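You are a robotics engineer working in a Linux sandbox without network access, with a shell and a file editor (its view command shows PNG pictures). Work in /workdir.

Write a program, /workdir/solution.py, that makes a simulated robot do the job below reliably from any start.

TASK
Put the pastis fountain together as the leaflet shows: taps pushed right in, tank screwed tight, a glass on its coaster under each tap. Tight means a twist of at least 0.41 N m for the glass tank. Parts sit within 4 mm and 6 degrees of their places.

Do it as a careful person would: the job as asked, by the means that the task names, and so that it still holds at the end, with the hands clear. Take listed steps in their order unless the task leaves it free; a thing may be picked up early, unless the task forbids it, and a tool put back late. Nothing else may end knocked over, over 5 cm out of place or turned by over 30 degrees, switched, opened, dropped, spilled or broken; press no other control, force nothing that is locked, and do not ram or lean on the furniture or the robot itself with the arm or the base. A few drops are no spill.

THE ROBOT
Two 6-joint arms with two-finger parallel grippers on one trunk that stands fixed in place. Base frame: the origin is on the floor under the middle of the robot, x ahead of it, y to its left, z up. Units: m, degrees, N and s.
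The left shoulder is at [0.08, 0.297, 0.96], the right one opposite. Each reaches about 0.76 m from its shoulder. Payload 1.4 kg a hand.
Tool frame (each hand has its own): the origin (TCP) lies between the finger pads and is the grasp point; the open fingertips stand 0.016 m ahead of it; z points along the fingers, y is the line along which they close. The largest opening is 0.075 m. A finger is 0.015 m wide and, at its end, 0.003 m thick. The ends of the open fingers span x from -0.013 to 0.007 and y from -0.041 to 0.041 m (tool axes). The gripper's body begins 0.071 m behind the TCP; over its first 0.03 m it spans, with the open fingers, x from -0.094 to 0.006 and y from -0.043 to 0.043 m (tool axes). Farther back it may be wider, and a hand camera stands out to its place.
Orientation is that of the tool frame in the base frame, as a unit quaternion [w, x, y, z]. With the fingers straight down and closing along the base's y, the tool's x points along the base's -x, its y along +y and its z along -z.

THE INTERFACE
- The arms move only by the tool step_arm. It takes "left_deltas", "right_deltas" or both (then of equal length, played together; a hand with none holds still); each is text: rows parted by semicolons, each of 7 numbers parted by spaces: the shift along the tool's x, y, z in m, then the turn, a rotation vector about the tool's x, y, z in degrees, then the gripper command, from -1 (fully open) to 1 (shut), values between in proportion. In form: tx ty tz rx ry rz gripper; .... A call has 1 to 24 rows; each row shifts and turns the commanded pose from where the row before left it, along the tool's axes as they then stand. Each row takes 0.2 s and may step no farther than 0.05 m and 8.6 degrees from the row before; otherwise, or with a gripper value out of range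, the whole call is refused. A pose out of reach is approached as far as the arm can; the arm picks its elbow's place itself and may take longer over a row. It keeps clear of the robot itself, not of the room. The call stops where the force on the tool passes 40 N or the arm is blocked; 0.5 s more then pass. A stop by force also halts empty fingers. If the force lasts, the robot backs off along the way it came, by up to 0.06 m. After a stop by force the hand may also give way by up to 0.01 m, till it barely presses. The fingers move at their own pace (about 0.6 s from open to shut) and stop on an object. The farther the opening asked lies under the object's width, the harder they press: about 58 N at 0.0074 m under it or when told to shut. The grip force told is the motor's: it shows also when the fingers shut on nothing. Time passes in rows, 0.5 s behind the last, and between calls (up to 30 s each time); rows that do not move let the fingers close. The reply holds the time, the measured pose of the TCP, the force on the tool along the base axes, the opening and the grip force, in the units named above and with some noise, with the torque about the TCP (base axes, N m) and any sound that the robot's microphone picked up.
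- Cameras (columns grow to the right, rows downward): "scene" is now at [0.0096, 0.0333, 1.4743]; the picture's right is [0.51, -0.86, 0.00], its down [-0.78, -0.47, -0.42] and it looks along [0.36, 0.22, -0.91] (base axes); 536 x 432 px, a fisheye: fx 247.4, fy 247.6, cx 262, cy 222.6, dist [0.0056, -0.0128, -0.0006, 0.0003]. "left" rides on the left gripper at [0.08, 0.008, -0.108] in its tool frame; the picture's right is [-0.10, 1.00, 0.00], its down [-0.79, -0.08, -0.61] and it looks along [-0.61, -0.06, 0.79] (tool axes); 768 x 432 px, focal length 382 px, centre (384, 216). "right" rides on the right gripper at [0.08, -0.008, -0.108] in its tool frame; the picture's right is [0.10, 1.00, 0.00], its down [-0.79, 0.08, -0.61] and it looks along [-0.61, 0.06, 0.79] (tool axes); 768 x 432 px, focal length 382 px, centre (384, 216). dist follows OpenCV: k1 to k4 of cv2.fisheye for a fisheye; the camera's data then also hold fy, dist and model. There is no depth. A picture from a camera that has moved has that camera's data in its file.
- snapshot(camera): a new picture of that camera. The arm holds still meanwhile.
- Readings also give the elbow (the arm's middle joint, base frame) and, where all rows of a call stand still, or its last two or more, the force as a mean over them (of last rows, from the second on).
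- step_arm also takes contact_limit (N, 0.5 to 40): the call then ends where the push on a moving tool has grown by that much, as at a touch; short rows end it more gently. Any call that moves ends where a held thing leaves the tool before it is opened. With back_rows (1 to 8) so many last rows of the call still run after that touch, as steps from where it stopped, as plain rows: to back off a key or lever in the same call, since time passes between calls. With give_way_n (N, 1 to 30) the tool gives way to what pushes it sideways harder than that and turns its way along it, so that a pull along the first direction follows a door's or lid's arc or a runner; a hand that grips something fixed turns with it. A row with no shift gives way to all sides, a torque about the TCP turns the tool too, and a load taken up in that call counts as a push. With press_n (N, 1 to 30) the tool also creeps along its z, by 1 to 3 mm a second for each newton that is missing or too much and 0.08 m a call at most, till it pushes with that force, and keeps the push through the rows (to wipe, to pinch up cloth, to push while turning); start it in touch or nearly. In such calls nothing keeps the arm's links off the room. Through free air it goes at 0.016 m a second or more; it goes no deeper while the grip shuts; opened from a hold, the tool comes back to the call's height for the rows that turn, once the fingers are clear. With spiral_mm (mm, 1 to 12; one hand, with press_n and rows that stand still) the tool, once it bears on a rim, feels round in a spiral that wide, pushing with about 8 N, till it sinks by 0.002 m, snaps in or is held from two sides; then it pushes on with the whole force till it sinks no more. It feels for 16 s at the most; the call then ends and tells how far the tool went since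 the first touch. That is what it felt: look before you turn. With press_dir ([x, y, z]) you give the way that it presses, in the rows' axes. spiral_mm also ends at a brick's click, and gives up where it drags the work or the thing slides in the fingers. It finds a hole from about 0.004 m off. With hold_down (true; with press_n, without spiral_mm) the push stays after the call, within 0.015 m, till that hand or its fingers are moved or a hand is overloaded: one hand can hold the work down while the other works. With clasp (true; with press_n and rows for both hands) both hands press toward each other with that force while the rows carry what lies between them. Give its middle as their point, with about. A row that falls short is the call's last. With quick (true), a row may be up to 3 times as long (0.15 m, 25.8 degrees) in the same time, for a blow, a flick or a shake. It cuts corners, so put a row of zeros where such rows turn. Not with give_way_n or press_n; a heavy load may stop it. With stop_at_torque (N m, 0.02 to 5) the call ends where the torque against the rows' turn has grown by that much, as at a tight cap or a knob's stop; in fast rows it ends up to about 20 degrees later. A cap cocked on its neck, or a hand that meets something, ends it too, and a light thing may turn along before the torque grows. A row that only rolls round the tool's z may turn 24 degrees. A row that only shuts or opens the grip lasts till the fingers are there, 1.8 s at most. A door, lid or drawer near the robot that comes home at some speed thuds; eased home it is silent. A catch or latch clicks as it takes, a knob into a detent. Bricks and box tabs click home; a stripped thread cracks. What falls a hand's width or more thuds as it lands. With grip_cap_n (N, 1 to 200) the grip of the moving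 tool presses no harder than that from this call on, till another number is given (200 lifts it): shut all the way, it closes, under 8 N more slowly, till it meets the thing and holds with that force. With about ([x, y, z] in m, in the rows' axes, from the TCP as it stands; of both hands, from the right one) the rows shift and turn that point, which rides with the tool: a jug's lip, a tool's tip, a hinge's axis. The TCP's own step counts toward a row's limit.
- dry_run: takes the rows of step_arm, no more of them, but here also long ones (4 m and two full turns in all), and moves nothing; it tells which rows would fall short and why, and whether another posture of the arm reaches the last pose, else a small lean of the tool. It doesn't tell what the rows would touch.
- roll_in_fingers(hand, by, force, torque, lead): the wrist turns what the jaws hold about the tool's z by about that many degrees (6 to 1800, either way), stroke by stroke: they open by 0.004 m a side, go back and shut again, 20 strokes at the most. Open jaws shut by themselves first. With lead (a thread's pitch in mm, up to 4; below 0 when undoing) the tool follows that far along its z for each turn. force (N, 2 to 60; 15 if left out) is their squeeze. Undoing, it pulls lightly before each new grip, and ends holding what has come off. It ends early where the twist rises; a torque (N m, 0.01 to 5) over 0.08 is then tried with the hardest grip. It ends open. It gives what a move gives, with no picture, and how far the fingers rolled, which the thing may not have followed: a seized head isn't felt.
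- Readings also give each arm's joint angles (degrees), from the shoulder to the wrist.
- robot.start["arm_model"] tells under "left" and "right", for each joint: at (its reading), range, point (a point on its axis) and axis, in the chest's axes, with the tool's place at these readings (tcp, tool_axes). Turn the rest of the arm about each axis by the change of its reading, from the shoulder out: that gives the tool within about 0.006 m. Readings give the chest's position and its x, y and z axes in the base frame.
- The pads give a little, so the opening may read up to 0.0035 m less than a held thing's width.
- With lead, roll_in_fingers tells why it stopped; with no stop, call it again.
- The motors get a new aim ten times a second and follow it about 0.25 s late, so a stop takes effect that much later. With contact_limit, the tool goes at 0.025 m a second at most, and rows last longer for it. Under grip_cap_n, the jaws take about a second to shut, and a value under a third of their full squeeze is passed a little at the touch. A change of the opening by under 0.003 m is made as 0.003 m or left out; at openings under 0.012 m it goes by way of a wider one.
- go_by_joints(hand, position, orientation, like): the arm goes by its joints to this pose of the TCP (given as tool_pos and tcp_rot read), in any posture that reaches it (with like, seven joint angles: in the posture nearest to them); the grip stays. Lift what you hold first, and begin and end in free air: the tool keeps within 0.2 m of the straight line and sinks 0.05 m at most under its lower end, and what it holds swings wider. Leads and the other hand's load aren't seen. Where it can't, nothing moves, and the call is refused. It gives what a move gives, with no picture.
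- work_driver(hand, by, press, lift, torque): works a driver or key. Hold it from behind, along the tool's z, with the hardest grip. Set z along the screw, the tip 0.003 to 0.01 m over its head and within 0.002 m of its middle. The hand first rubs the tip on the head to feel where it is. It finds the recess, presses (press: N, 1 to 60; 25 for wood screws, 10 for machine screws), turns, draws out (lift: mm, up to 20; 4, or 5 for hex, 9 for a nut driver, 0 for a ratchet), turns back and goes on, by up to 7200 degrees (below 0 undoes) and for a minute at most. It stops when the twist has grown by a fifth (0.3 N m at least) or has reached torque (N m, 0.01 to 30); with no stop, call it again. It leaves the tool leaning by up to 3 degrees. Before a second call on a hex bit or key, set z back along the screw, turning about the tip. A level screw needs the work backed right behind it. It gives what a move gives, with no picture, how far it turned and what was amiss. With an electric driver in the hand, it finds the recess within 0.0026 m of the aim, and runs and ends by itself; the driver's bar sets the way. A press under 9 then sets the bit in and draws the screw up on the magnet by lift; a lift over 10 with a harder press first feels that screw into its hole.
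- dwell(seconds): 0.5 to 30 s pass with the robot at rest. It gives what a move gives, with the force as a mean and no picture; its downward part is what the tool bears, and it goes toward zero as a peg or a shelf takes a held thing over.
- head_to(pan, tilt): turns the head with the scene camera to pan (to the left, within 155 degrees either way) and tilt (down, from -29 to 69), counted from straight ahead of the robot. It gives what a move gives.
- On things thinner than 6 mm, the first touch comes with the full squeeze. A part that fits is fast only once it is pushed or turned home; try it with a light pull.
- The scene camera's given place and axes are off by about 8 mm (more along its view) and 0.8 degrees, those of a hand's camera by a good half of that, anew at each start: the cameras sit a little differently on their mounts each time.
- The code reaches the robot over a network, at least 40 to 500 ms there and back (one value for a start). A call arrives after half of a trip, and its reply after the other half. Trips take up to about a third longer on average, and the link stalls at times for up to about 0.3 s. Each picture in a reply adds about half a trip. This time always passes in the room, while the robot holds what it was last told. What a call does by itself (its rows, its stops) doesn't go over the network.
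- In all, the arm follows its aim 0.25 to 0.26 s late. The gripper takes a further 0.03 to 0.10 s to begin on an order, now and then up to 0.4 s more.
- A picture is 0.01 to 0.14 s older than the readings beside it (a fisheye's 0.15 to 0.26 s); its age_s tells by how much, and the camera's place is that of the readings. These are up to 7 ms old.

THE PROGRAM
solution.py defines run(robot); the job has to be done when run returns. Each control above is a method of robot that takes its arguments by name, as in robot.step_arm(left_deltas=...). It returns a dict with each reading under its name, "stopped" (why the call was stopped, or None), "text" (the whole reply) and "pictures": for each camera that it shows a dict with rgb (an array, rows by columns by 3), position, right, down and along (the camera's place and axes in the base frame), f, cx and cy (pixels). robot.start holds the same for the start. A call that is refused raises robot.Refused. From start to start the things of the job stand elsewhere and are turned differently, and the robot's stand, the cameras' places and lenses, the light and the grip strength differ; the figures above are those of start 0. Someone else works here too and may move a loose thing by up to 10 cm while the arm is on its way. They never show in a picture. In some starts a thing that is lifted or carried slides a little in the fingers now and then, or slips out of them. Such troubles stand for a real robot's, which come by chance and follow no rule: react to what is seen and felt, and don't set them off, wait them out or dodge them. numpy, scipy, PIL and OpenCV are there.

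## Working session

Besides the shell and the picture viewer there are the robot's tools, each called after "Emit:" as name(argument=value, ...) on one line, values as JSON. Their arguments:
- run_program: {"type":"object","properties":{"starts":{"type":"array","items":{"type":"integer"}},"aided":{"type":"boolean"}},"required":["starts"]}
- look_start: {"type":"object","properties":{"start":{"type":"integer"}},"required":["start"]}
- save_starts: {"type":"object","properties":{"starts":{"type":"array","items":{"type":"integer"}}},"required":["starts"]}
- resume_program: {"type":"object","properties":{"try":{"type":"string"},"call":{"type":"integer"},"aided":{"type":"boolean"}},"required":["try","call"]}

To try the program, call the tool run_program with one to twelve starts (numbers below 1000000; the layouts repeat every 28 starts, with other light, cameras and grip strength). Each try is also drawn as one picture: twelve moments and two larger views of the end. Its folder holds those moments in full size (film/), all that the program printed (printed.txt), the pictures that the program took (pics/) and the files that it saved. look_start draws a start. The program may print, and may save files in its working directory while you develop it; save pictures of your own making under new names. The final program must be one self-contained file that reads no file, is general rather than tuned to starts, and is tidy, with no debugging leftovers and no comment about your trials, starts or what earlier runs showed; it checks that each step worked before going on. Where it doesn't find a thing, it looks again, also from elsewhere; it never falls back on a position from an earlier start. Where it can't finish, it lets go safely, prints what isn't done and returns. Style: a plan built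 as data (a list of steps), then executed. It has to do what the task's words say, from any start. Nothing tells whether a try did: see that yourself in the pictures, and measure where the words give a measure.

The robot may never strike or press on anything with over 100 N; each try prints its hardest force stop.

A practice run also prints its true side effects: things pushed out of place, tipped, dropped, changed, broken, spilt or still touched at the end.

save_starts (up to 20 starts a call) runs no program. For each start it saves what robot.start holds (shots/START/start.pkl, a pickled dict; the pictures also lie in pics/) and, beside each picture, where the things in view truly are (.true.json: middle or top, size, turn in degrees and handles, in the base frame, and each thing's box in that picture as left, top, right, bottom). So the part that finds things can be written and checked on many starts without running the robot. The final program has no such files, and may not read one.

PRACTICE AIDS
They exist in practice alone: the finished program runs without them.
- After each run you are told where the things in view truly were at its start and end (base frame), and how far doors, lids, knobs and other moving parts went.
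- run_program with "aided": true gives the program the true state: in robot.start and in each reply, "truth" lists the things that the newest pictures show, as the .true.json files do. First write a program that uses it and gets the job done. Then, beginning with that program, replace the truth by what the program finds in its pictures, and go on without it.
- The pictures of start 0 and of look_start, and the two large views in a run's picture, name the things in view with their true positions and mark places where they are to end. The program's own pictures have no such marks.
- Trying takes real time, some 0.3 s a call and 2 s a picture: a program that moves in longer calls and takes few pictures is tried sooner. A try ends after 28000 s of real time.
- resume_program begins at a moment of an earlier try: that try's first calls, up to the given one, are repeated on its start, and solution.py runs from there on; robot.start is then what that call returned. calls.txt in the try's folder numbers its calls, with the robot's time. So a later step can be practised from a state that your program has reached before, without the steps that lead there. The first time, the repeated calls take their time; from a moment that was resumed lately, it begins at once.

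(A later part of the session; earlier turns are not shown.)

```bash
cd /workdir && cat src/p5_sight.py src/p6_calib.py
```

```text
# ---------------------------------------------------------------- pictures, and fitting shapes to their edges

COLOUR_MIX = np.array([[0.4, 0.4, 0.2], [0.8, 0, -0.8], [1.2, -1.2, 0]], np.float32)  # lightness and two hues


class View:
    """A picture of a hand camera, with the camera's true place."""

    def __init__(self, arm, picture):
        self.arm, self.joints, self.width = arm, arm.joints.copy(), arm.width
        self.rgb = np.ascontiguousarray(picture["rgb"])
        self.focal, self.centre = picture["f"], np.array([picture["cx"], picture["cy"]]) - 0.5
        self.camera = arm.tool @ arm.mount

    @property
    def eye(self):
        return self.camera[:3, 3]

    @property
    def tool(self):
        return self.camera @ inverse(self.arm.mount)

    def project(self, points):
        local = carry(inverse(self.camera), points)
        return local[..., :2] / np.maximum(local[..., 2:], 0.01) * self.focal + self.centre

    def frames(self, pixels, margin=4):
        return ((pixels > margin) & (pixels < np.array(self.rgb.shape[1::-1]) - 1 - margin)).all(-1)

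    def sees(self, points, screens=()):
        """Whether points lie in the picture, hidden neither by the hand nor by other solids."""
        hand = moved(hand_screens(self.arm.hand, self.width), self.tool)
        return self.frames(self.project(points)) & ~hidden(hand + list(screens), points, self.eye)

    def open_pixels(self):
        """A mask of the pixels that the hand does not cover."""
        mask = np.full(self.rgb.shape[:2], 255, np.uint8)
        for solid in moved(hand_screens(self.arm.hand, self.width), self.tool):
            corners = self.project(carry(solid.frame, solid.corners)).astype(np.int32)
            cv2.fillConvexPoly(mask, cv2.convexHull(corners), 0)
        return mask

    def colours(self, pixels):
        flat = pixels.reshape(-1, pixels.shape[-2], 2).astype(np.float32)
        values = cv2.remap(self.rgb.astype(np.float32), flat, None, cv2.INTER_LINEAR, borderMode=cv2.BORDER_REPLICATE)
        return values.reshape(pixels.shape[:-1] + (3,))

    def edges_across(self, pixels, normals, reach):
        """Offsets and strengths (0 to 1) of the best edges that cross each normal within reach."""
        offsets = np.arange(-reach - 3, reach + 3.1, 0.5)
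        sideways = np.array([-1.5, 0, 1.5])[:, None, None] * (normals[:, ::-1] * [1, -1])
        strips = self.colours((pixels + sideways)[:, :, None] + offsets[:, None] * normals[:, None])
        level = ndimage.uniform_filter1d(strips.mean((0, 3)), 9, axis=1) + 25
        strips = strips @ COLOUR_MIX.T
        across = np.linalg.norm(ndimage.gaussian_filter1d(strips.mean(0), 1.4, axis=1, order=1), axis=2) * 2
        along = np.linalg.norm(ndimage.gaussian_filter1d(strips[2] - strips[0], 1.4, axis=1), axis=2) / 3
        before, middle, after = across[:, 4:-6], across[:, 5:-5], across[:, 6:-4]
        contrast = (np.maximum(across - 1.5 * along - 1, 0) / level)[:, 5:-5]
        strength = contrast ** 2 / (contrast ** 2 + 0.045 ** 2) * ((middle > before) & (middle >= after))
        places = offsets[5:-5] + 0.25 * (after - before) / np.maximum(2 * middle - before - after, 1e-6)
        best = np.argsort(-strength, axis=1)[:, :2 + int(reach / 2)]
        return np.take_along_axis(places, best, 1).clip(-99, 99), np.take_along_axis(strength, best, 1)

    def edge_map(self):
        """At half size and for eight directions: how clearly an edge runs that way nearby; NaN behind the hand."""
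        smooth = cv2.GaussianBlur(self.rgb.astype(np.float32), (0, 0), 0.9)
        level = cv2.blur(smooth.mean(2), (5, 5)) + 25
        down, right = np.gradient(smooth @ COLOUR_MIX.T, axis=(0, 1))
        angles = np.linspace(0, np.pi, 8, endpoint=False, dtype=np.float32)
        across = np.stack([np.linalg.norm(np.cos(angle) * down - np.sin(angle) * right, axis=2) for angle in angles], 2)
        contrast = np.maximum(across - 1.5 * np.roll(across, 4, 2) - 1, 0) / level[..., None]
        strength = ndimage.maximum_filter(contrast ** 2 / (contrast ** 2 + 0.04 ** 2), (4, 4, 1))[::2, ::2]
        strength = ndimage.gaussian_filter(strength, (1.1, 1.1, 0))
        strength -= 0.7 * ndimage.uniform_filter(strength.mean(2), 9)[..., None]
        strength[self.open_pixels()[::2, ::2] == 0] = np.nan
        strength[[0, -1]] = strength[:, [0, -1]] = np.nan
        return strength.astype(np.float16)


class Fit:
    """Where a shape was found. support is the share of its outline that lies on edges in the pictures."""

    def __init__(self, place, support=0.0, points=0, covariance=np.eye(6)):
        self.place, self.support, self.points, self.covariance = place, support, points, covariance


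def sample_edges(solids, place, pivot, view, reach, screens, bare):
    """For the outline that a view shows: its shift per unit nudge about the pivot, and the edges near it."""
    points, directions = outline(solids, carry(inverse(place), view.eye))
    points, directions = carry(place, points), directions @ place[:3, :3].T
    pixels = view.project(points)
    tangents = view.project(points + SPACING * directions) - pixels
    lengths = np.linalg.norm(tangents, axis=1)
    kept = (view.frames(pixels) if bare else view.sees(points, screens)) & (lengths > 0.3)
    kept &= np.diff(np.floor(np.cumsum(np.minimum(lengths / 3, 1))), prepend=0) > 0
    if kept.sum() < 8:
        return None
    points, pixels, normals = points[kept], pixels[kept], unit(tangents[kept, ::-1] * [1, -1])
    depth = (points - view.eye) @ view.camera[:3, 2]
    slope = np.c_[normals * view.focal, -(normals * (pixels - view.centre)).sum(1)] / depth[:, None]
    slope = slope @ view.camera[:3, :3].T
    slope = np.c_[slope @ pivot[:3, :3], np.radians(np.cross(points - pivot[:3, 3], slope)) @ pivot[:3, :3]]
    return (slope, normals, *view.edges_across(pixels, normals, reach))


def refine(solids, guess, views, spread, reach=8, pivot=None, screens=(), wobble=1.0, bare=False):
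    """Fits a shape to the edges of pictures.

    spread is the guess's doubt along and about the pivot's axes (m and degrees), reach the first search
    distance in pixels and wobble the doubt of each camera's aim in pixels. screens may hide the shape.
    """
    pivot = guess if pivot is None else pivot
    random = np.random.default_rng(0)
    prior = np.r_[spread, np.full(2 * len(views), wobble if len(views) > 1 else 0.01)] ** -2.0
    values, place = np.zeros(len(prior)), guess
    for turn, reach in enumerate([reach, max(reach / 2, 3), 3]):
        blocks = []
        for index, view in enumerate(views):
            own = pose((pivot @ nudge(values))[:3, 3], pivot[:3, :3])
            sample = sample_edges(solids, place, own, view, reach + (len(views) > 1), screens, bare)
            if sample:
                slope = np.zeros((len(sample[0]), len(prior)))
                slope[:, :6], slope[:, 6 + 2 * index:8 + 2 * index] = sample[:2]
                blocks.append((slope, sample[2] + (sample[0] @ values[:6])[:, None], sample[3]))
        if not blocks:
            return Fit(guess)
        slope, offsets, strengths = (np.vstack(column) for column in zip(*blocks))
        starts = values[None]
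        if turn == 0:
            scatter = np.linalg.inv(slope[:, :6].T @ slope[:, :6] / len(slope) / (reach / 4) ** 2 + np.diag(prior[:6]))
            starts = np.zeros((int(1.5 * reach), len(prior)))
            starts[1:, :6] = random.normal(size=(len(starts) - 1, 6)) @ np.linalg.cholesky(scatter).T
        for width in np.geomspace(max(reach / 3.5, 1.3), 0.8, 9):
            misses = offsets - (starts @ slope.T)[..., None]
            pulls = strengths * np.exp(-0.5 * (misses / width) ** 2)
            total = pulls.sum(2)
            weights = total / (total + 0.25) / width ** 2 / 3
            normal = (slope.T * weights[:, None]) @ slope + np.diag(prior)
            pull = (weights * (pulls * misses).sum(2) / (total + 1e-9)) @ slope - prior * starts
            starts = starts + 1.3 * np.linalg.solve(normal, pull[..., None])[..., 0]
        best = np.argmax(np.log(total + 0.25).sum(1) / 3 - 0.5 * starts ** 2 @ prior)
        values = starts[best]
        place = pivot @ nudge(values) @ inverse(pivot) @ guess
    return Fit(place, pulls[best].max(1).mean(), len(slope), np.linalg.inv(normal[best])[:6, :6])


# ---------------------------------------------------------------- calibration of joints and cameras from pictures

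def fit_mount(views):
    """The error of a camera's given mount, from the open fingers' outline, with its information matrix."""
    view = copy.copy(views[0])
    view.rgb, view.camera = np.mean([own.rgb for own in views], 0), view.arm.given_mount
    fingers, spread = finger_solids(view.width), [0.004, 0.004, 0.007, 0.45, 0.45, 0.45]
    fit = max((refine(fingers, view.camera @ shift(z=depth) @ inverse(view.camera), [view], spread, 24, view.camera, bare=True)
               for depth in (-0.008, 0, 0.008)), key=lambda own: own.support)
    error = inverse(view.camera) @ inverse(fit.place) @ view.camera
    covariance = 4 * fit.covariance + np.diag([0.0003, 0.0003, 0.0004, 0.05, 0.05, 0.05]) ** 2
    if fit.support < 0.25:
        return np.zeros(6), np.diag(np.power(spread, -2.0))
    return np.r_[error[:3, 3], spin_of(error)], np.linalg.inv(covariance)


def match_features(views):
    """Tracks of SIFT features, as arrays: view, track and picture point (in focal lengths) of each sighting."""
    sift = cv2.SIFT_create(1500, contrastThreshold=0.015, enable_precise_upscale=True)
    spots, looks = [], []
    for view in views:
        free = cv2.erode(view.open_pixels(), np.ones((15, 15)))
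        keys, descriptors = sift.detectAndCompute(cv2.cvtColor(view.rgb, cv2.COLOR_RGB2GRAY), free)
        spots.append((np.array([key.pt for key in keys]).reshape(-1, 2) - view.centre) / view.focal)
        looks.append(np.sqrt(descriptors / descriptors.sum(1, keepdims=True)) if keys else np.zeros((0, 128)))
    first = np.cumsum([0] + [len(own) for own in spots])
    pairs = []
    for a, b in itertools.combinations(range(len(views)), 2):
        if views[a].camera[:3, 2] @ views[b].camera[:3, 2] < 0.5 or min(len(spots[a]), len(spots[b])) < 15:
            continue
        gaps = np.sqrt(np.maximum(2 - 2 * looks[a] @ looks[b].T, 0))
        best, (nearest, second) = gaps.argmin(1), np.partition(gaps, 1, axis=1)[:, :2].T
        kept = np.flatnonzero((nearest < 0.75 * second) & (gaps.argmin(0)[best] == np.arange(len(best))))
        rays = [unit(np.insert(spots[k][own], 2, 1, axis=1) @ views[k].camera[:3, :3].T)
                for k, own in ((a, kept), (b, best[kept]))]
        plane = unit(np.cross(views[a].camera[:3, 3] - views[b].camera[:3, 3], rays[0]))
        kept = kept[abs((plane * rays[1]).sum(1)) < 0.25]
        if len(kept) >= 15:
            agree = cv2.findEssentialMat(spots[a][kept], spots[b][best[kept]], np.eye(3), cv2.RANSAC, 0.999, 0.003)[1]
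            if agree is not None and agree.sum() >= 12:
                kept = kept[agree.ravel() > 0]
                pairs.append(np.array([first[a] + kept, first[b] + best[kept]]))
    if len(pairs) < len(views):
        raise Trouble("the pictures have too little in common to calibrate the arms")
    pairs = np.hstack(pairs)
    links = sparse.coo_matrix((np.ones(pairs.shape[1]), pairs), shape=(first[-1],) * 2)
    track = sparse.csgraph.connected_components(links, directed=False)[1]
    seen_in = np.repeat(np.arange(len(views)), np.diff(first))
    sightings = np.bincount(track)
    different = np.bincount(np.unique(track * len(views) + seen_in) // len(views))
    kept = ((sightings >= 3) & (sightings == different))[track]
    return seen_in[kept], np.unique(track[kept], return_inverse=True)[1], np.vstack(spots)[kept]


def place_features(cameras, track, spots):
    """A first place for each tracked feature: the depth at which its rays agree best."""
    rays = unit(np.einsum("nij,nj->ni", cameras[:, :3, :3], np.insert(spots, 2, 1, axis=1)))
    gather = sparse.csr_matrix((1 / np.bincount(track)[track], (track, np.arange(len(track)))))
    places = np.array([gather @ (cameras[:, :3, 3] + depth * rays) for depth in np.geomspace(0.2, 5, 14)])
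    agreement = [gather @ (unit(own[track] - cameras[:, :3, 3]) * rays).sum(1) for own in places]
    return places[np.argmax(agreement, 0), np.arange(places.shape[1])]


def calibrate(views, mounts):
    """Finds each arm's joint offsets, shift and camera mount by bundle adjustment; returns the features' places.

    mounts gives, by hand, the mount's error as the fingers' outline tells it, with its information matrix.
    Unknowns: six offsets, six mount errors and three shifts for each arm, then six joint plays for each view.
    """
    seen_in, track, spots = match_features(views)
    count, rows = len(views), np.repeat(np.arange(2 * len(track)), 9)
    expected = np.zeros(30 + 6 * count)
    prior = np.diag(np.r_[np.tile([2.0, 1.5, 1.5, 3, 3, 4] + [1] * 9, 2), np.full(6 * count, 0.14)] ** -2)
    for first, hand in zip((0, 15), HANDS):
        mount = slice(first + 6, first + 12)
        expected[mount], prior[mount, mount] = mounts[hand]
        slope = np.mean([view.arm.told.jacobian(view.joints)[:3] for view in views if view.arm.hand == hand], 0)
        tool_error = np.c_[slope * np.radians(1), np.zeros((3, 6)), np.eye(3)] / 0.003
        prior[first:first + 15, first:first + 15] += tool_error.T @ tool_error
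    values = expected.copy()

    def cameras_and_slopes():
        cameras, slopes = [], np.zeros((6 * count, len(values)))
        for index, view in enumerate(views):
            arm, first = view.arm, 15 * HANDS.index(view.arm.hand)
            play = slice(30 + 6 * index, 36 + 6 * index)
            arm.chain.offsets = values[first:first + 6].copy()
            arm.chain.base = arm.told.base + values[first + 12:first + 15]
            arm.mount = arm.given_mount @ nudge(values[first + 6:first + 12])
            joints = view.joints + values[play]
            camera = arm.chain.tool(joints) @ arm.mount
            own = slopes[6 * index:6 * index + 6]
            own[:, first:first + 6] = own[:, play] = arm.chain.jacobian(joints, camera[:3, 3]) * np.radians(1)
            own[:, first + 6:first + 12] = np.kron(np.diag([1, np.radians(1)]), camera[:3, :3])
            own[:3, first + 12:first + 15] = np.eye(3)
            cameras.append(camera)
        return np.array(cameras), slopes

    places = place_features(cameras_and_slopes()[0][seen_in], track, spots)
    columns = np.c_[6 * seen_in[:, None] + np.arange(6), 6 * count + 3 * track[:, None] + np.arange(3)]
    for reach in np.r_[np.geomspace(30, 0.8, 24), [0.8] * 6]:
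        cameras, slopes = cameras_and_slopes()
        rotations, levers = cameras[seen_in, :3, :3], places[track] - cameras[seen_in, :3, 3]
        local = np.einsum("nji,nj->ni", rotations, levers)
        depth = np.maximum(local[:, 2:], 0.03)
        misses = (local[:, :2] / depth - spots) * views[0].focal
        weights = 1 / np.sqrt(1 + (misses ** 2).sum(1) / reach ** 2) / max(0.5, reach / 3)
        by_place = np.concatenate([np.broadcast_to(np.eye(2), (len(track), 2, 2)), -(local[:, :2] / depth)[..., None]], 2)
        by_place = by_place @ rotations.transpose(0, 2, 1) * (views[0].focal * weights / depth[:, 0])[:, None, None]
        blocks = np.concatenate([-by_place, np.cross(by_place, levers[:, None]), by_place], 2)
        jacobian = sparse.csr_matrix((blocks.ravel(), (rows, np.repeat(columns, 2, 0).ravel())))
        jacobian.resize(2 * len(track), 6 * count + places.size)
        by_view, by_point = jacobian[:, :6 * count], jacobian[:, 6 * count:]
        pull = (misses * weights[:, None]).ravel()
        own = (by_point.T @ by_point + 20 * sparse.eye(places.size)).tobsr((3, 3))
        own = sparse.bsr_matrix((np.linalg.inv(own.data), own.indices, own.indptr))
        mixed = by_view.T @ by_point
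        normal = slopes.T @ (by_view.T @ by_view - mixed @ own @ mixed.T).toarray() @ slopes + prior
        gradient = slopes.T @ (by_view.T @ pull - mixed @ (own @ (by_point.T @ pull))) + prior @ (values - expected)
        step = -np.linalg.solve(normal, gradient)
        values += step
        places -= (own @ (by_point.T @ pull + mixed.T @ (slopes @ step))).reshape(-1, 3)
    for view, camera in zip(views, cameras_and_slopes()[0]):
        view.camera = camera
    if (np.linalg.norm(misses, axis=1) < 1.5).sum() < 15 * count:
        raise Trouble("the calibration does not fit the pictures")
    return places[np.bincount(track, np.linalg.norm(misses, axis=1)) < np.bincount(track)]


# x, y, z, heading and lean of the left tool for the first look over the table; the right tool mirrors them
SURVEY = [(0.27, 0.42, 0.95, 5, -5), (0.34, 0.48, 0.95, 15, 0), (0.42, 0.45, 0.94, 80, 5), (0.45, 0.50, 0.94, 0, 10),
          (0.50, 0.40, 0.98, -45, 28), (0.36, 0.36, 1.0, -15, 45), (0.28, 0.33, 0.95, -15, 0), (0.44, 0.26, 0.95, 55, 8),
          (0.45, 0.20, 0.95, -80, 5), (0.58, 0.20, 0.96, -10, 40), (0.44, 0.10, 0.98, 20, 32), (0.46, 0.05, 0.95, -45, 18),
          (0.34, 0.05, 0.95, -10, 0), (0.32, 0.16, 1.02, -5, 28), (0.33, 0.24, 0.94, 0, -8)]
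PARKED = (0.24, 0.50, 0.97, 45, 5)


def mirrored(hand, x, y, z, heading, lean):
    return shift(x, y * SIDE[hand], z) @ pointing(heading * SIDE[hand], lean)
```

```bash
cd /workdir && cat src/p6a_search.py src/p7_room.py
```

```text
# ---------------------------------------------------------------- searching pictures for the parts

BOARD_HEIGHT = 0.742  # roughly; the pictures tell it better
BOARD_HALF, BOARD_THICKNESS = np.array([0.165, 0.44]), 0.012


@functools.lru_cache(4000)
def template(kind, on_stand, direction, count):
    """Some points, with their directions, of a kind's outline as it is seen from a direction."""
    points, directions = outline(kind.solids + kind.stand * on_stand, kind.middle + 0.3 * unit(np.array(direction) + 0.01))
    some = np.linspace(0, len(points) - 1, count).astype(int)
    return np.insert(points[some], 3, 1, axis=1).T.astype(np.float32), directions[some].T.astype(np.float32)


def likeness(kind, on_stand, places, views, count):
    """A quick score, for each of many places, of how well a kind's outline falls on edges in the views."""
    total, weight = np.zeros(len(places)), np.zeros(len(places))
    middles = places[:, :3, :3] @ kind.middle + places[:, :3, 3]
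    for view in views:
        near = np.linalg.norm(middles - view.eye, axis=1) < 0.47 + kind.radius
        inside = view.frames(view.project(middles), -kind.radius * 1000)
        own = np.flatnonzero(near & inside & ((middles - view.eye) @ view.camera[:3, 2] > 0.05))
        bearings = np.round(4.5 * unit(np.einsum("nji,nj->ni", places[own, :3, :3], view.eye - middles[own])))
        groups = bearings @ [1, 16, 256]
        lens = np.c_[np.eye(3, 2) * view.focal / 2, np.r_[view.centre / 2 + 0.5, 1]] @ inverse(view.camera)[:3]
        for first in np.unique(groups, return_index=True)[1]:
            group = own[groups == groups[first]]
            points, directions = template(kind, on_stand, tuple(bearings[first]), count)
            matrices = (lens @ places[group]).astype(np.float32).transpose(1, 0, 2)
            (x, y, depth), (dx, dy, dz) = matrices @ points, matrices[..., :3] @ directions
            x, y = x / np.maximum(depth, 0.01), y / np.maximum(depth, 0.01)
            way = (np.arctan2(dy - y * dz, dx - x * dz) * np.float32(8 / np.pi) + 8.5).astype(int) & 7
            rows, columns = view.edge_map.shape[:2]
            values = view.edge_map[y.clip(0, rows - 1).astype(int), x.clip(0, columns - 1).astype(int), way].astype(np.float32)
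            total[group] += np.nansum(values, 1) / values.shape[1]
            weight[group] += np.isfinite(values).mean(1)
    return total / (weight + 0.5)


def grid(xs, ys, step):
    return np.stack(np.meshgrid(np.arange(*xs, step), np.arange(*ys, step)), -1).reshape(-1, 2)


def resting_places(kind, board, spots, stances):
    """Places with a kind's middle over spots of the board's plane: flat on board or table, or aslant on the edge."""
    beyond = np.sign(spots) * np.maximum(abs(spots) - BOARD_HALF + 0.025, 0)
    slants = [(np.eye(3), np.ones(len(spots), bool))]
    for heading, tilt in itertools.product(np.radians(range(0, 360, 45)), (15, 22, 29) if kind.radius < 0.08 else ()):
        outward = np.array([np.cos(heading), np.sin(heading), 0])
        slants.append((spin(tilt * np.cross(UP, outward)), (unit(beyond) @ outward[:2] > 0.9) & (abs(beyond).max(1) < 0.05)))
    found = []
    for stance, (slant, own) in itertools.product(stances, slants):
        rotation = slant @ stance[:3, :3]
        points = (kind.points - kind.middle) @ rotation.T
        points = points[points[:, 2] < points[:, 2].min() + BOARD_THICKNESS + 0.002]
        over = (abs(spots[own, None] + points[:, :2]) < BOARD_HALF).all(2)
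        on_board = np.where(over, -points[:, 2], -1).max(1)
        on_table = -points[:, 2].min() - BOARD_THICKNESS
        if slant[2, 2] == 1:
            stable = (abs(spots[own]) < BOARD_HALF + 0.003).all(1) | (on_board < on_table)
        else:
            stable = abs(on_board - on_table) < 0.003
        places = np.tile(pose(rotation=rotation), (stable.sum(), 1, 1))
        places[:, :3, 3] = np.c_[spots[own], np.maximum(on_board, on_table)][stable] - rotation @ kind.middle
        found.append(places)
    return board @ np.vstack(found)


def nearest_views(views, point, count=6):
    seeing = [view for view in views if view.frames(view.project(point), -10)]
    return sorted(seeing, key=lambda view: np.linalg.norm(view.eye - point) + 0.15 * ~view.sees(point[None])[0])[:count]


def best_fits(kind, on_stand, places, views, count):
    """Exact fits at the most promising of many places."""
    places = places[np.argsort(-likeness(kind, on_stand, places, views, 20))[:3000]]
    scores = likeness(kind, on_stand, places, views, 40 + int(600 * kind.radius))
    middles = places[:, :3, :3] @ kind.middle + places[:, :3, 3]
    fits = []
    while len(fits) < count and scores.max(initial=0) > 0.08:
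        best = np.argmax(scores)
        slant = 5 if 8 < tilt_of(places[best]) < 172 else 1.2
        fits.append(refine(kind.solids + kind.stand * on_stand, places[best], nearest_views(views, middles[best]),
                           [0.004, 0.004, 0.003, slant, slant, 8], 10, pose(middles[best]), wobble=0.6))
        scores[np.linalg.norm(middles - middles[best], axis=1) < 0.012] = 0
    return fits


class Thing:
    """A part and what is known of its place. While it is held, hold is its pose in the tool's frame, in a grip."""

    def __init__(self, kind, place, on_stand=False):
        self.kind, self.place, self.on_stand = kind, place, on_stand
        self.hold, self.grip, self.clarity = None, None, kind.clarity

    @property
    def shape(self):
        return self.kind.solids + self.kind.stand * self.on_stand

    @property
    def solids(self):
        return moved(self.shape, self.place)

    @property
    def middle(self):
        return carry(self.place, self.kind.middle)

    def outline(self, eye):
        return carry(self.place, outline(self.shape, carry(inverse(self.place), eye))[0])

    def overlaps(self, other):
        return any(gap(moved(first.kind.solids, first.place), np.vstack([carry(second.place, second.kind.points), second.middle])).min() < -0.002
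                   for first, second in ((self, other), (other, self)))


def pick_out(wanted, fits, known=()):
    """Things for a list of kinds, from the clearest of the fits (kind, on_stand, fit) that do not overlap."""
    found = []
    for kind, on_stand, fit in sorted(fits, key=lambda own: -own[2].support / own[0].clarity):
        thing = Thing(kind, fit.place, on_stand)
        missing = wanted.count(kind) > sum(other.kind is kind for other in found)
        if missing and fit.support > 0.62 * kind.clarity and not any(map(thing.overlaps, found + list(known))):
            found.append(thing)
    return found


def loose_fits(kind, board, spots, views, stances=None):
    """Fits of a kind that lies loose with its middle over one of the spots of the board's plane."""
    stances = stances or [turn_z(yaw) for yaw in range(0, kind.period or 1, 5 if kind is FOOT else 15)]
    return [(kind, False, fit) for fit in best_fits(kind, False, resting_places(kind, board, spots, stances), views, 5)]


def board_under(things):
    """The board's pose, from the parts on its holders and those that stand flat on it."""
    held = sorted((thing for thing in things if thing.on_stand), key=lambda thing: (thing.kind is TAP, thing.place[0, 3]))
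    seen, own = np.array([thing.place[:3, 3] for thing in held]), np.array([place[:3, 3] for _, place in STANDS])
    rough = shift(*(seen - own).mean(0))
    flat = [thing.place[:3, 3] for thing in things if not thing.on_stand and tilt_of(thing.place) < 4
            and abs(thing.place[2, 3] - rough[2, 3]) < 0.006]

    def misses(values):
        board = rough @ nudge(values)
        return np.r_[(carry(board, own) - seen).ravel(), carry(inverse(board), np.reshape(flat, (-1, 3)))[:, 2], 0.001 * values[3:5]]

    result = optimize.least_squares(misses, np.zeros(6), x_scale=[0.001] * 3 + [0.2] * 3, gtol=1e-12)
    if abs(result.fun).max() > 0.008:
        raise Trouble("the board's holders do not show")
    return rough @ nudge(result.x)


def find_parts(wanted, views):
    """The board's pose and the things for a list of kinds."""
    fits = []
    for kind, stand in dict(STANDS).items():
        places = np.array([shift(x, y, BOARD_HEIGHT) @ stand for x, y in grid((0.3, 0.7), (-0.2, 0.4), 0.005)])
        fits += [(kind, True, fit) for fit in best_fits(kind, True, places, views, 4)]
    things = pick_out(wanted, fits)
    if len(things) == len(STANDS):
        board = board_under(things)
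        for kind in dict.fromkeys(kind for kind in wanted if not kind.stand):
            spots = grid((-0.13, 0.13), (-0.2, 0.2), 0.006) if kind is FOOT else grid((-0.23, 0.19), (-0.51, 0.51), 0.005)
            fits += loose_fits(kind, board, spots, views)
        things = pick_out(wanted, fits)
    missing = [kind.name for kind in set(wanted) if wanted.count(kind) > sum(thing.kind is kind for thing in things)]
    if missing:
        raise Trouble("not found: " + ", ".join(missing))
    return board_under(things), things


# ---------------------------------------------------------------- what stands where, and ways between it

def arm_balls(arm, postures, width, load=None):
    """Centres (by posture) and radii of balls that fill the hand, the forearm and a load (kind, hold)."""
    points, _, tools = arm.chain.links(postures)
    balls = hand_balls(round(width, 3))
    if load:
        balls = np.vstack([balls, np.insert(carry(load[1], load[0].points), 3, 0, axis=1)])
    centres = balls[:, :3] @ tools[:, :3, :3].transpose(0, 2, 1) + tools[:, None, :3, 3]
    shares = np.linspace(0, 1, 7)[:, None]
    forearm = points[:, None, 2] * (1 - shares) + points[:, None, 3] * shares
    return np.concatenate([centres, forearm, points[:, 4:5]], 1), np.r_[balls[:, 3], np.full(8, 0.045)]


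class Room:
    """The things on the table, for planning the arms' ways."""

    def __init__(self, arms):
        self.arms, self.things, self.board = arms, [], None

    def copy(self):
        """A room of its own, to try things out in."""
        room = copy.copy(self)
        room.things = [copy.copy(thing) for thing in self.things]
        return room

    def all_of(self, kind):
        return [thing for thing in self.things if thing.kind is kind]

    def clearance(self, arm, postures, width, load=None, skip=None, beside=None):
        """The least gap (up to 3 cm) between an arm and its surroundings, by posture; the tips' gap counts threefold.

        skip is a thing to leave out; beside lists the postures of the other arm, if not the one that it stands in.
        """
        postures = np.atleast_2d(postures)
        result = np.full(len(postures), -1.0)
        usable = leeway(postures) > -3
        if not usable.any():
            return result
        centres, radii = arm_balls(arm, postures[usable], width, load)
        local = carry(inverse(self.board), centres)
        gaps = np.minimum(BOARD.gap(local), local[..., 2] + 0.012)
        gaps = np.minimum(gaps, np.maximum(0.21 - local[..., 0] + 0.25 * local[..., 2], local[..., 2] - 0.27))
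        gaps[:, :-8] = np.minimum(gaps[:, :-8], centres[:, :-8, 0] - 0.17)
        gaps = np.minimum(gaps - radii, 0.03)
        radii = np.broadcast_to(radii, gaps.shape)
        for thing in self.things:
            if thing.hold is None and thing is not skip:
                reach = np.linalg.norm(centres - carry(thing.place, thing.kind.middle), axis=2) - radii
                near = reach < thing.kind.radius + 0.03
                if near.any():
                    gaps[near] = np.minimum(gaps[near], gap(thing.solids, centres[near]) - radii[near])
        other = self.arms[OTHER[arm.hand]]
        for posture in [other.joints] if beside is None else beside:
            places, sizes = arm_balls(other, posture[None], other.width)
            near = np.linalg.norm(centres - places[0, :-8].mean(0), axis=2) < 0.35
            apart = np.linalg.norm(centres[near][:, None] - places[0], axis=2) - sizes
            gaps[near] = np.minimum(gaps[near], apart.min(1) - radii[near])
        tips = np.flatnonzero(hand_balls(round(width, 3))[:, 2] > -0.01)
        gaps[:, tips] *= 3
        result[usable] = gaps.min(1)
        return result

    def way(self, arm, ends, width, load=None):
        """Postures from one of two end postures to the other, clear of everything."""
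        room = np.minimum(self.clearance(arm, ends, width, load) - 0.002, 0.012)
        random, tools = np.random.default_rng(0), arm.chain.tool(ends)
        routes = [ends]
        for index in range(400):
            height = random.uniform(0.01, min(0.04 + index / 500, 0.3))
            aside = random.normal(size=2) * min(index / 2000, 0.08)
            turn = nudge(np.r_[0, 0, 0, random.normal(size=3) * min(index / 10, 15)])
            shares = [(0.5,), (0.1, 0.9), (0, 0.7), (0.3, 1)][index % 4]
            vias = [shift(*aside, max(height + tools[:, 2, 3].min() - own[2, 3], 0)) @ own @ turn
                    for own in (blend(*tools, share) for share in shares)]
            bent = ends[0] + np.outer(shares, ends[1] - ends[0]) + random.normal(size=(len(shares), 6)) * (5 + index / 30)
            routes += [np.vstack([ends[:1], own, ends[1:]]) for own in (arm.chain.solve(np.array(vias)), bent)]
        routes = [route for route in routes if leeway(route[1:-1]).min(initial=9) > 2]
        for route in sorted(routes, key=lambda own: strides(arm, own).sum() + (swing_of(arm, own, load[1]) if load else 0)):
            postures = spread_over(arm, route, np.linspace(0, 1, int(strides(arm, route).sum() * 4) + 3))
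            travelled = np.linspace(0, strides(arm, route).sum(), len(postures)) * 0.003
            needed = np.minimum(np.minimum(room[0] + travelled, room[1] + travelled[::-1]), 0.012)
            if all((self.clearance(arm, postures[part], width, load) >= needed[part]).all()
                   for part in (slice(3, None, 6), slice(None))):
                return spread_over(arm, route, eased(int(strides(arm, route).sum() + 2.5)))
        raise Trouble(f"there is no clear way for the {arm.hand} arm")


def strides(arm, route):
    """The length of each leg of a route, in rows of a brisk move."""
    shifts = np.linalg.norm(np.diff(arm.chain.tool(route)[:, :3, 3], axis=0), axis=1)
    return np.maximum(shifts / 0.028, np.linalg.norm(np.diff(route, axis=0), axis=1) / 7.5) + 1e-6


def swing_of(arm, route, hold):
    """A cost for how far a route lifts a load over the lower of its ends, and how far it tips it."""
    places = arm.chain.tool(route) @ hold
    return 60 * (places[:, 2, 3].max() - places[[0, -1], 2, 3].min()) + np.degrees(np.arccos(places[:, 2, 2].min().clip(-1, 1))) / 8


def spread_over(arm, route, shares):
    marks = np.r_[0, np.cumsum(strides(arm, route))]
    return np.array([np.interp(shares * marks[-1], marks, column) for column in route.T]).T
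```

```bash
cd /workdir && cat src/p8_holds.py
```

```text
# ---------------------------------------------------------------- choosing holds, and a place for the foot

STAND_OFF = 0.04  # how far back along the fingers a hand stops before it takes a thing
LIFT = 0.03
FOOT_ROOM = 0.01  # the least gap around the foot where it is stood
MOVE_COST, OVERHANG_COST = 2.5, 300  # in units of strain: of moving a thing, and of each metre over the board's edge


class Step:
    """A step of the leaflet: a part goes on a seat, which is given in the frame of an earlier step's part.

    The part enters against the direction out, over a depth, and is pressed home with a force in N. It may end up to
    proud out of the seat, and up to slack aside. Where the part hides its base, a landmark step's part shows the way.
    A screwed part ends lower by the length of its thread, and its hand has to be free to sweep some degrees.
    """

    def __init__(self, name, action, kind, base=None, seat=np.eye(4), depth=0.0, force=2.0, out=UP, proud=0.0035,
                 slack=0.005, landmark=None, thread=0.0, sweep=0):
        self.name, self.action, self.kind, self.base, self.seat = name, action, kind, base, seat
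        self.depth, self.force, self.out, self.proud, self.slack = depth, force, np.array(out, float), proud, slack
        self.marks, self.thread, self.sweep = [landmark, base] if landmark else [base], thread, sweep
        self.hover = depth + thread + 0.02
        self.on_foot = base.on_foot @ seat if base else seat

    @property
    def nose(self):
        """The middle of the part's leading end."""
        return self.out * (self.kind.points @ self.out).min()


ON_BOARD = Step("anything on the board", None, None)


def strain(arm, tools, way_out, room=None, opening=FULL_OPENING, skip=None, beside=()):
    """How awkward it is to stand at tool poses, to back off along the fingers and to leave by a way out.

    Given a room, nearness to the things in it counts as well.
    """
    postures = arm.chain.solve(np.array([tools, tools @ shift(z=-STAND_OFF), displaced(tools, way_out)]))
    free = leeway(postures).min(0)
    costs = 8 / np.maximum(free, 1) + ((postures[0, ..., 4] - 90) / 50) ** 2 + (postures[0, ..., 5] / 110) ** 2
    costs += (np.maximum(60 - postures[0, ..., 2], 0) / 20) ** 2
    costs[free < 3] = np.inf
    usable = np.isfinite(costs)
    if room and usable.any():
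        gaps = room.clearance(arm, postures[:, usable].reshape(-1, 6), opening, None, skip, beside).reshape(3, -1).min(0)
        costs[usable] += np.where(gaps > 0.002, 0.008 / np.maximum(gaps, 0.002), np.inf)
    return costs


def over_sweep(costs, sweep, axis):
    """For each turn of a round part, the worst of its cost and the costs of a clockwise sweep from there."""
    return np.max([np.roll(costs, count, axis) for count in range(sweep // TURN_STEP + 1)], 0)


class Hold:
    """A way for an arm to take a thing; tool is given in the thing's frame."""

    def __init__(self, arm, thing, grip, tool):
        self.arm, self.thing, self.grip, self.tool = arm, thing, grip, tool


def hold_table(room, thing, step, seats, wary, cap=np.inf):
    """Holds on a thing, with the cost of each for taking it to each of the seats; if wary, with the room around them.

    Picking the thing up counts with a cap at the most.
    """
    holds, table = [], []
    ways_out = (seats[:, :3, :3] @ step.out * step.hover)[:, None, None]
    for arm, grip in itertools.product(room.arms.values(), GRIPS[thing.kind]):
        tools = thing.kind.turns[:, None] @ grip.tools
        taking = np.minimum(strain(arm, thing.place @ tools, LIFT * UP, room, grip.opening), cap)
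        usable = np.isfinite(taking.min(0))
        if usable.any():
            putting = strain(arm, seats[:, None, None] @ tools[:, usable], ways_out, wary and room, grip.opening, thing)
            own = (taking.min(0) + grip.penalty + ((grip.leans - 25) / 25) ** 2)[usable]
            table.append(own + over_sweep(putting, step.sweep, 1).min(1))
            holds += [Hold(arm, thing, grip, tools[np.argmin(taking[:, lean]), lean]) for lean in np.flatnonzero(usable)]
    return holds, np.hstack(table) if table else np.zeros((len(seats), 0))


def hold_costs(*arguments):
    return hold_table(*arguments)[1].min(1, initial=np.inf)


def best_hold(room, thing, step, seat):
    """The easiest hold for taking a thing to a seat."""
    holds, table = hold_table(room, thing, step, seat[None], True)
    if not np.isfinite(table).any():
        raise Trouble(f"no hand can bring the {thing.kind.name} to its place")
    return holds[np.argmin(table[0])]


def hold_in_place(room, thing, step):
    """The easiest hold on a part that only has to be driven home where it sits."""
    choices = []
    for arm, grip in itertools.product(room.arms.values(), GRIPS[thing.kind]):
        tools = thing.kind.turns[:, None] @ grip.tools
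        costs = over_sweep(strain(arm, thing.place @ tools, 0, room, grip.opening), step.sweep, 0) + grip.penalty
        choices.append((costs.min(), Hold(arm, thing, grip, tools.reshape(-1, 4, 4)[costs.argmin()])))
    cost, hold = min(choices, key=lambda own: own[0])
    if not np.isfinite(cost):
        raise Trouble(f"no hand can get at the {thing.kind.name}")
    return hold


def best_turn(room, arm, load, opening, step, seat):
    """The turn on its seat in which a load (kind, hold) is easiest to put there."""
    kind, hold = load
    costs = strain(arm, seat @ kind.turns @ inverse(hold), seat[:3, :3] @ step.out * step.hover, room, opening)
    costs = over_sweep(costs, step.sweep, 0)
    if not np.isfinite(costs.min()):
        raise Trouble(f"the {kind.name} cannot be put in its place as it is held")
    return kind.turns[np.argmin(costs)]


def sharing_costs(room, things, steps, seats):
    """For each way to share things out among steps, and each of the steps' seats: the cost of all these steps."""
    costs = {(thing, step): hold_costs(room, thing, step, seats[step], False, np.inf if thing.kind is TAP else 2 * MOVE_COST)
             for thing in things for step in steps}
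    orders = list(itertools.permutations(things))
    return orders, np.array([sum(costs[pair] for pair in zip(order, steps)) for order in orders])


def best_part(room, things, steps, foot):
    """Of like things, the one for the first of their steps that leaves the least trouble in all."""
    if len(things) == 1:
        return things[0]
    orders, costs = sharing_costs(room, things, steps, {step: (foot @ step.on_foot)[None] for step in steps})
    return orders[np.argmin(costs)][0]


def gaps_between(kind, places, other):
    """The gap, seen from above, between another thing and a kind at each of many places on the board."""
    radii = np.hypot(*kind.points[:, :2].T)
    points = kind.points[radii > 0.5 * radii.max()][::2, :2] @ places[:, :2, :2].transpose(0, 2, 1) + places[:, None, :2, 3]
    walls = ConvexHull(carry(other.place, other.kind.points)[:, :2]).equations
    inside = np.einsum("nji,nj->ni", places[:, :3, :3], (other.middle - places[:, :3, 3]) * [1, 1, 0]) + 0.008 * UP
    outside = functools.reduce(np.maximum, (points @ wall[:2] + wall[2] for wall in walls))
    return np.minimum(outside.min(1), gap(kind.solids, inside))


def spare_places(room, thing, reserved=()):
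    """Places on the board where a thing would stand free, and how crowded and far away each of them is."""
    height = -thing.kind.points[:, 2].min()
    spots = grid((-0.13, 0.11), (-0.39, 0.4), 0.02)
    places = room.board @ np.array([shift(*spot, height) @ turn_z(yaw_of(thing.place)) for spot in spots])
    gaps = np.min([gaps_between(thing.kind, places, other) for other in [*room.things, *reserved] if other is not thing], 0)
    free = (gaps > 0.012) & (overhang(room, thing.kind, places) == 0)
    if not free.any():
        raise Trouble(f"there is no free spot for the {thing.kind.name}")
    return places[free], 0.08 / gaps[free] + 5 * np.linalg.norm(places[free, :3, 3] - thing.middle, axis=1)


def spare_place(room, thing, reserved=(), onward=()):
    """The cost of moving a thing to a free place on the board, and that place.

    onward lists the thing as it is to be later; the cost of bringing it there is included.
    """
    places, costs = spare_places(room, thing, reserved)
    for wary in (False, True):
        total = costs / 2 + hold_costs(room, thing, ON_BOARD, places, wary) / 2
        total += sum(hold_costs(room, later, ON_BOARD, places, wary) for later in onward)
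        best = np.argsort(total)[:16]
        places, costs = places[best], costs[best]
    return MOVE_COST + total.min(), places[0]


def stopover(room, thing, step, seat):
    """The cost of bringing a thing to a seat, and a place where to change hands on the way if that helps, else None."""
    choices = [(hold_costs(room, thing, step, seat[None], True)[0], None)]
    if choices[0][0] > 2 * MOVE_COST + 1 and thing.kind is not TAP:
        choices.append(spare_place(room, thing, onward=[Thing(thing.kind, seat @ shift(*step.out * (step.hover - LIFT)))]))
    return min(choices, key=lambda own: own[0])


def foot_costs(room, places, steps):
    """How awkward the work of some steps is, for each of many places of the foot."""
    costs = np.zeros(len(places))
    for kind in sorted(dict.fromkeys(step.kind for step in steps), key=lambda own: own is not TAP):
        own, usable = [step for step in steps if step.kind is kind], np.isfinite(costs)
        if usable.any():
            seats = {step: places[usable] @ step.on_foot for step in own}
            costs[usable] += sharing_costs(room, room.all_of(kind), own, seats)[1].min(0)
    return costs


def overhang(room, kind, places):
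    """How far a kind would stand out over the board's edge at each of many places."""
    corners = kind.points[ConvexHull(kind.points).vertices]
    points = (inverse(room.board) @ places)[:, :2] @ np.insert(corners, 3, 1, axis=1).T
    return np.maximum(abs(points).max(2) - BOARD_HALF, 0).max(1)


def rehearse_moves(room, place):
    """Moves the parts that are in its way, then the foot, to a place; returns the cost and the moves (thing, place)."""
    foot, cost, moves = room.all_of(FOOT)[0], 0.0, []
    for thing in room.things:
        if thing is not foot and gaps_between(FOOT, place[None], thing)[0] < FOOT_ROOM:
            own, thing.place = spare_place(room, thing, [Thing(FOOT, place)])
            cost += own
            moves.append((thing, thing.place))
    cost += MOVE_COST + hold_costs(room, foot, ON_BOARD, place[None], True)[0] / 2
    hold = best_hold(room, foot, ON_BOARD, place)
    load, foot.hold = (FOOT, inverse(hold.tool)), inverse(hold.tool)
    turn = best_turn(room, hold.arm, load, hold.grip.opening, ON_BOARD, place)
    ends = hold.arm.chain.solve(shift(z=LIFT) @ np.array([foot.place, place @ turn]) @ hold.tool)
    cost += swing_of(hold.arm, room.way(hold.arm, ends, hold.grip.width, load), foot.hold)
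    foot.place, foot.hold = place, None
    return cost, moves + [(foot, place)]


def rehearse(room, steps, place=None):
    """The cost of all steps, each part in the way of the next, and the moves that first bring the foot to a place."""
    trial, fitted = room.copy(), []
    foot = trial.all_of(FOOT)[0]
    try:
        cost, moves = (0.0, []) if place is None else rehearse_moves(trial, place)
        for index, step in enumerate(steps):
            things = [thing for thing in trial.all_of(step.kind) if thing not in fitted]
            thing = best_part(trial, things, [own for own in steps[index:] if own.kind is step.kind], foot.place)
            cost += stopover(trial, thing, step, foot.place @ step.on_foot)[0]
            if not np.isfinite(cost):
                break
            thing.place, thing.on_stand = foot.place @ step.on_foot, False
            fitted.append(thing)
    except Trouble:
        return np.inf, []
    cost += OVERHANG_COST * overhang(room, FOOT, foot.place[None])[0]
    return cost, [(room.things[trial.things.index(thing)], spot) for thing, spot in moves]


def arrangement(room, steps):
    """The moves (thing, place), if any, after which the foot stands where the hands can do the steps best."""
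    foot = room.all_of(FOOT)[0]
    spots = grid((-0.1, 0.06), (-0.18, 0.19), 0.015)
    places = room.board @ np.array([shift(*spot) @ turn_z(yaw) for spot in spots for yaw in range(-90, 90, 10)])
    costs = OVERHANG_COST * overhang(room, FOOT, places)
    for thing in room.things:
        if thing is not foot:
            gaps = gaps_between(FOOT, places, thing)
            price = MOVE_COST + 2 if thing.kind.mass and not thing.on_stand else np.inf
            costs += np.where(gaps < FOOT_ROOM, price, 0.01 / np.maximum(gaps, FOOT_ROOM))
    places, costs = places[costs < 3.5 * MOVE_COST], costs[costs < 3.5 * MOVE_COST]
    costs += foot_costs(room, places, steps)
    places, costs = places[np.isfinite(costs)], costs[np.isfinite(costs)]
    costs += MOVE_COST + hold_costs(room, foot, ON_BOARD, places, False) / 2
    trials = [rehearse(room, steps)]
    while len(trials) < 40 and costs.min(initial=np.inf) < min(cost for cost, _ in trials) - 0.4 * len(trials):
        place = places[np.argmin(costs)]
        trials.append(rehearse(room, steps, place))
        costs[np.linalg.norm((places - place)[:, :2] @ [0.1, 0, 0, 1], axis=1) < 0.025] = np.inf
    cost, moves = min(trials, key=lambda own: own[0])
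    if not np.isfinite(cost):
        raise Trouble("there is no place for the foot where the hands can do every step")
    return moves
```

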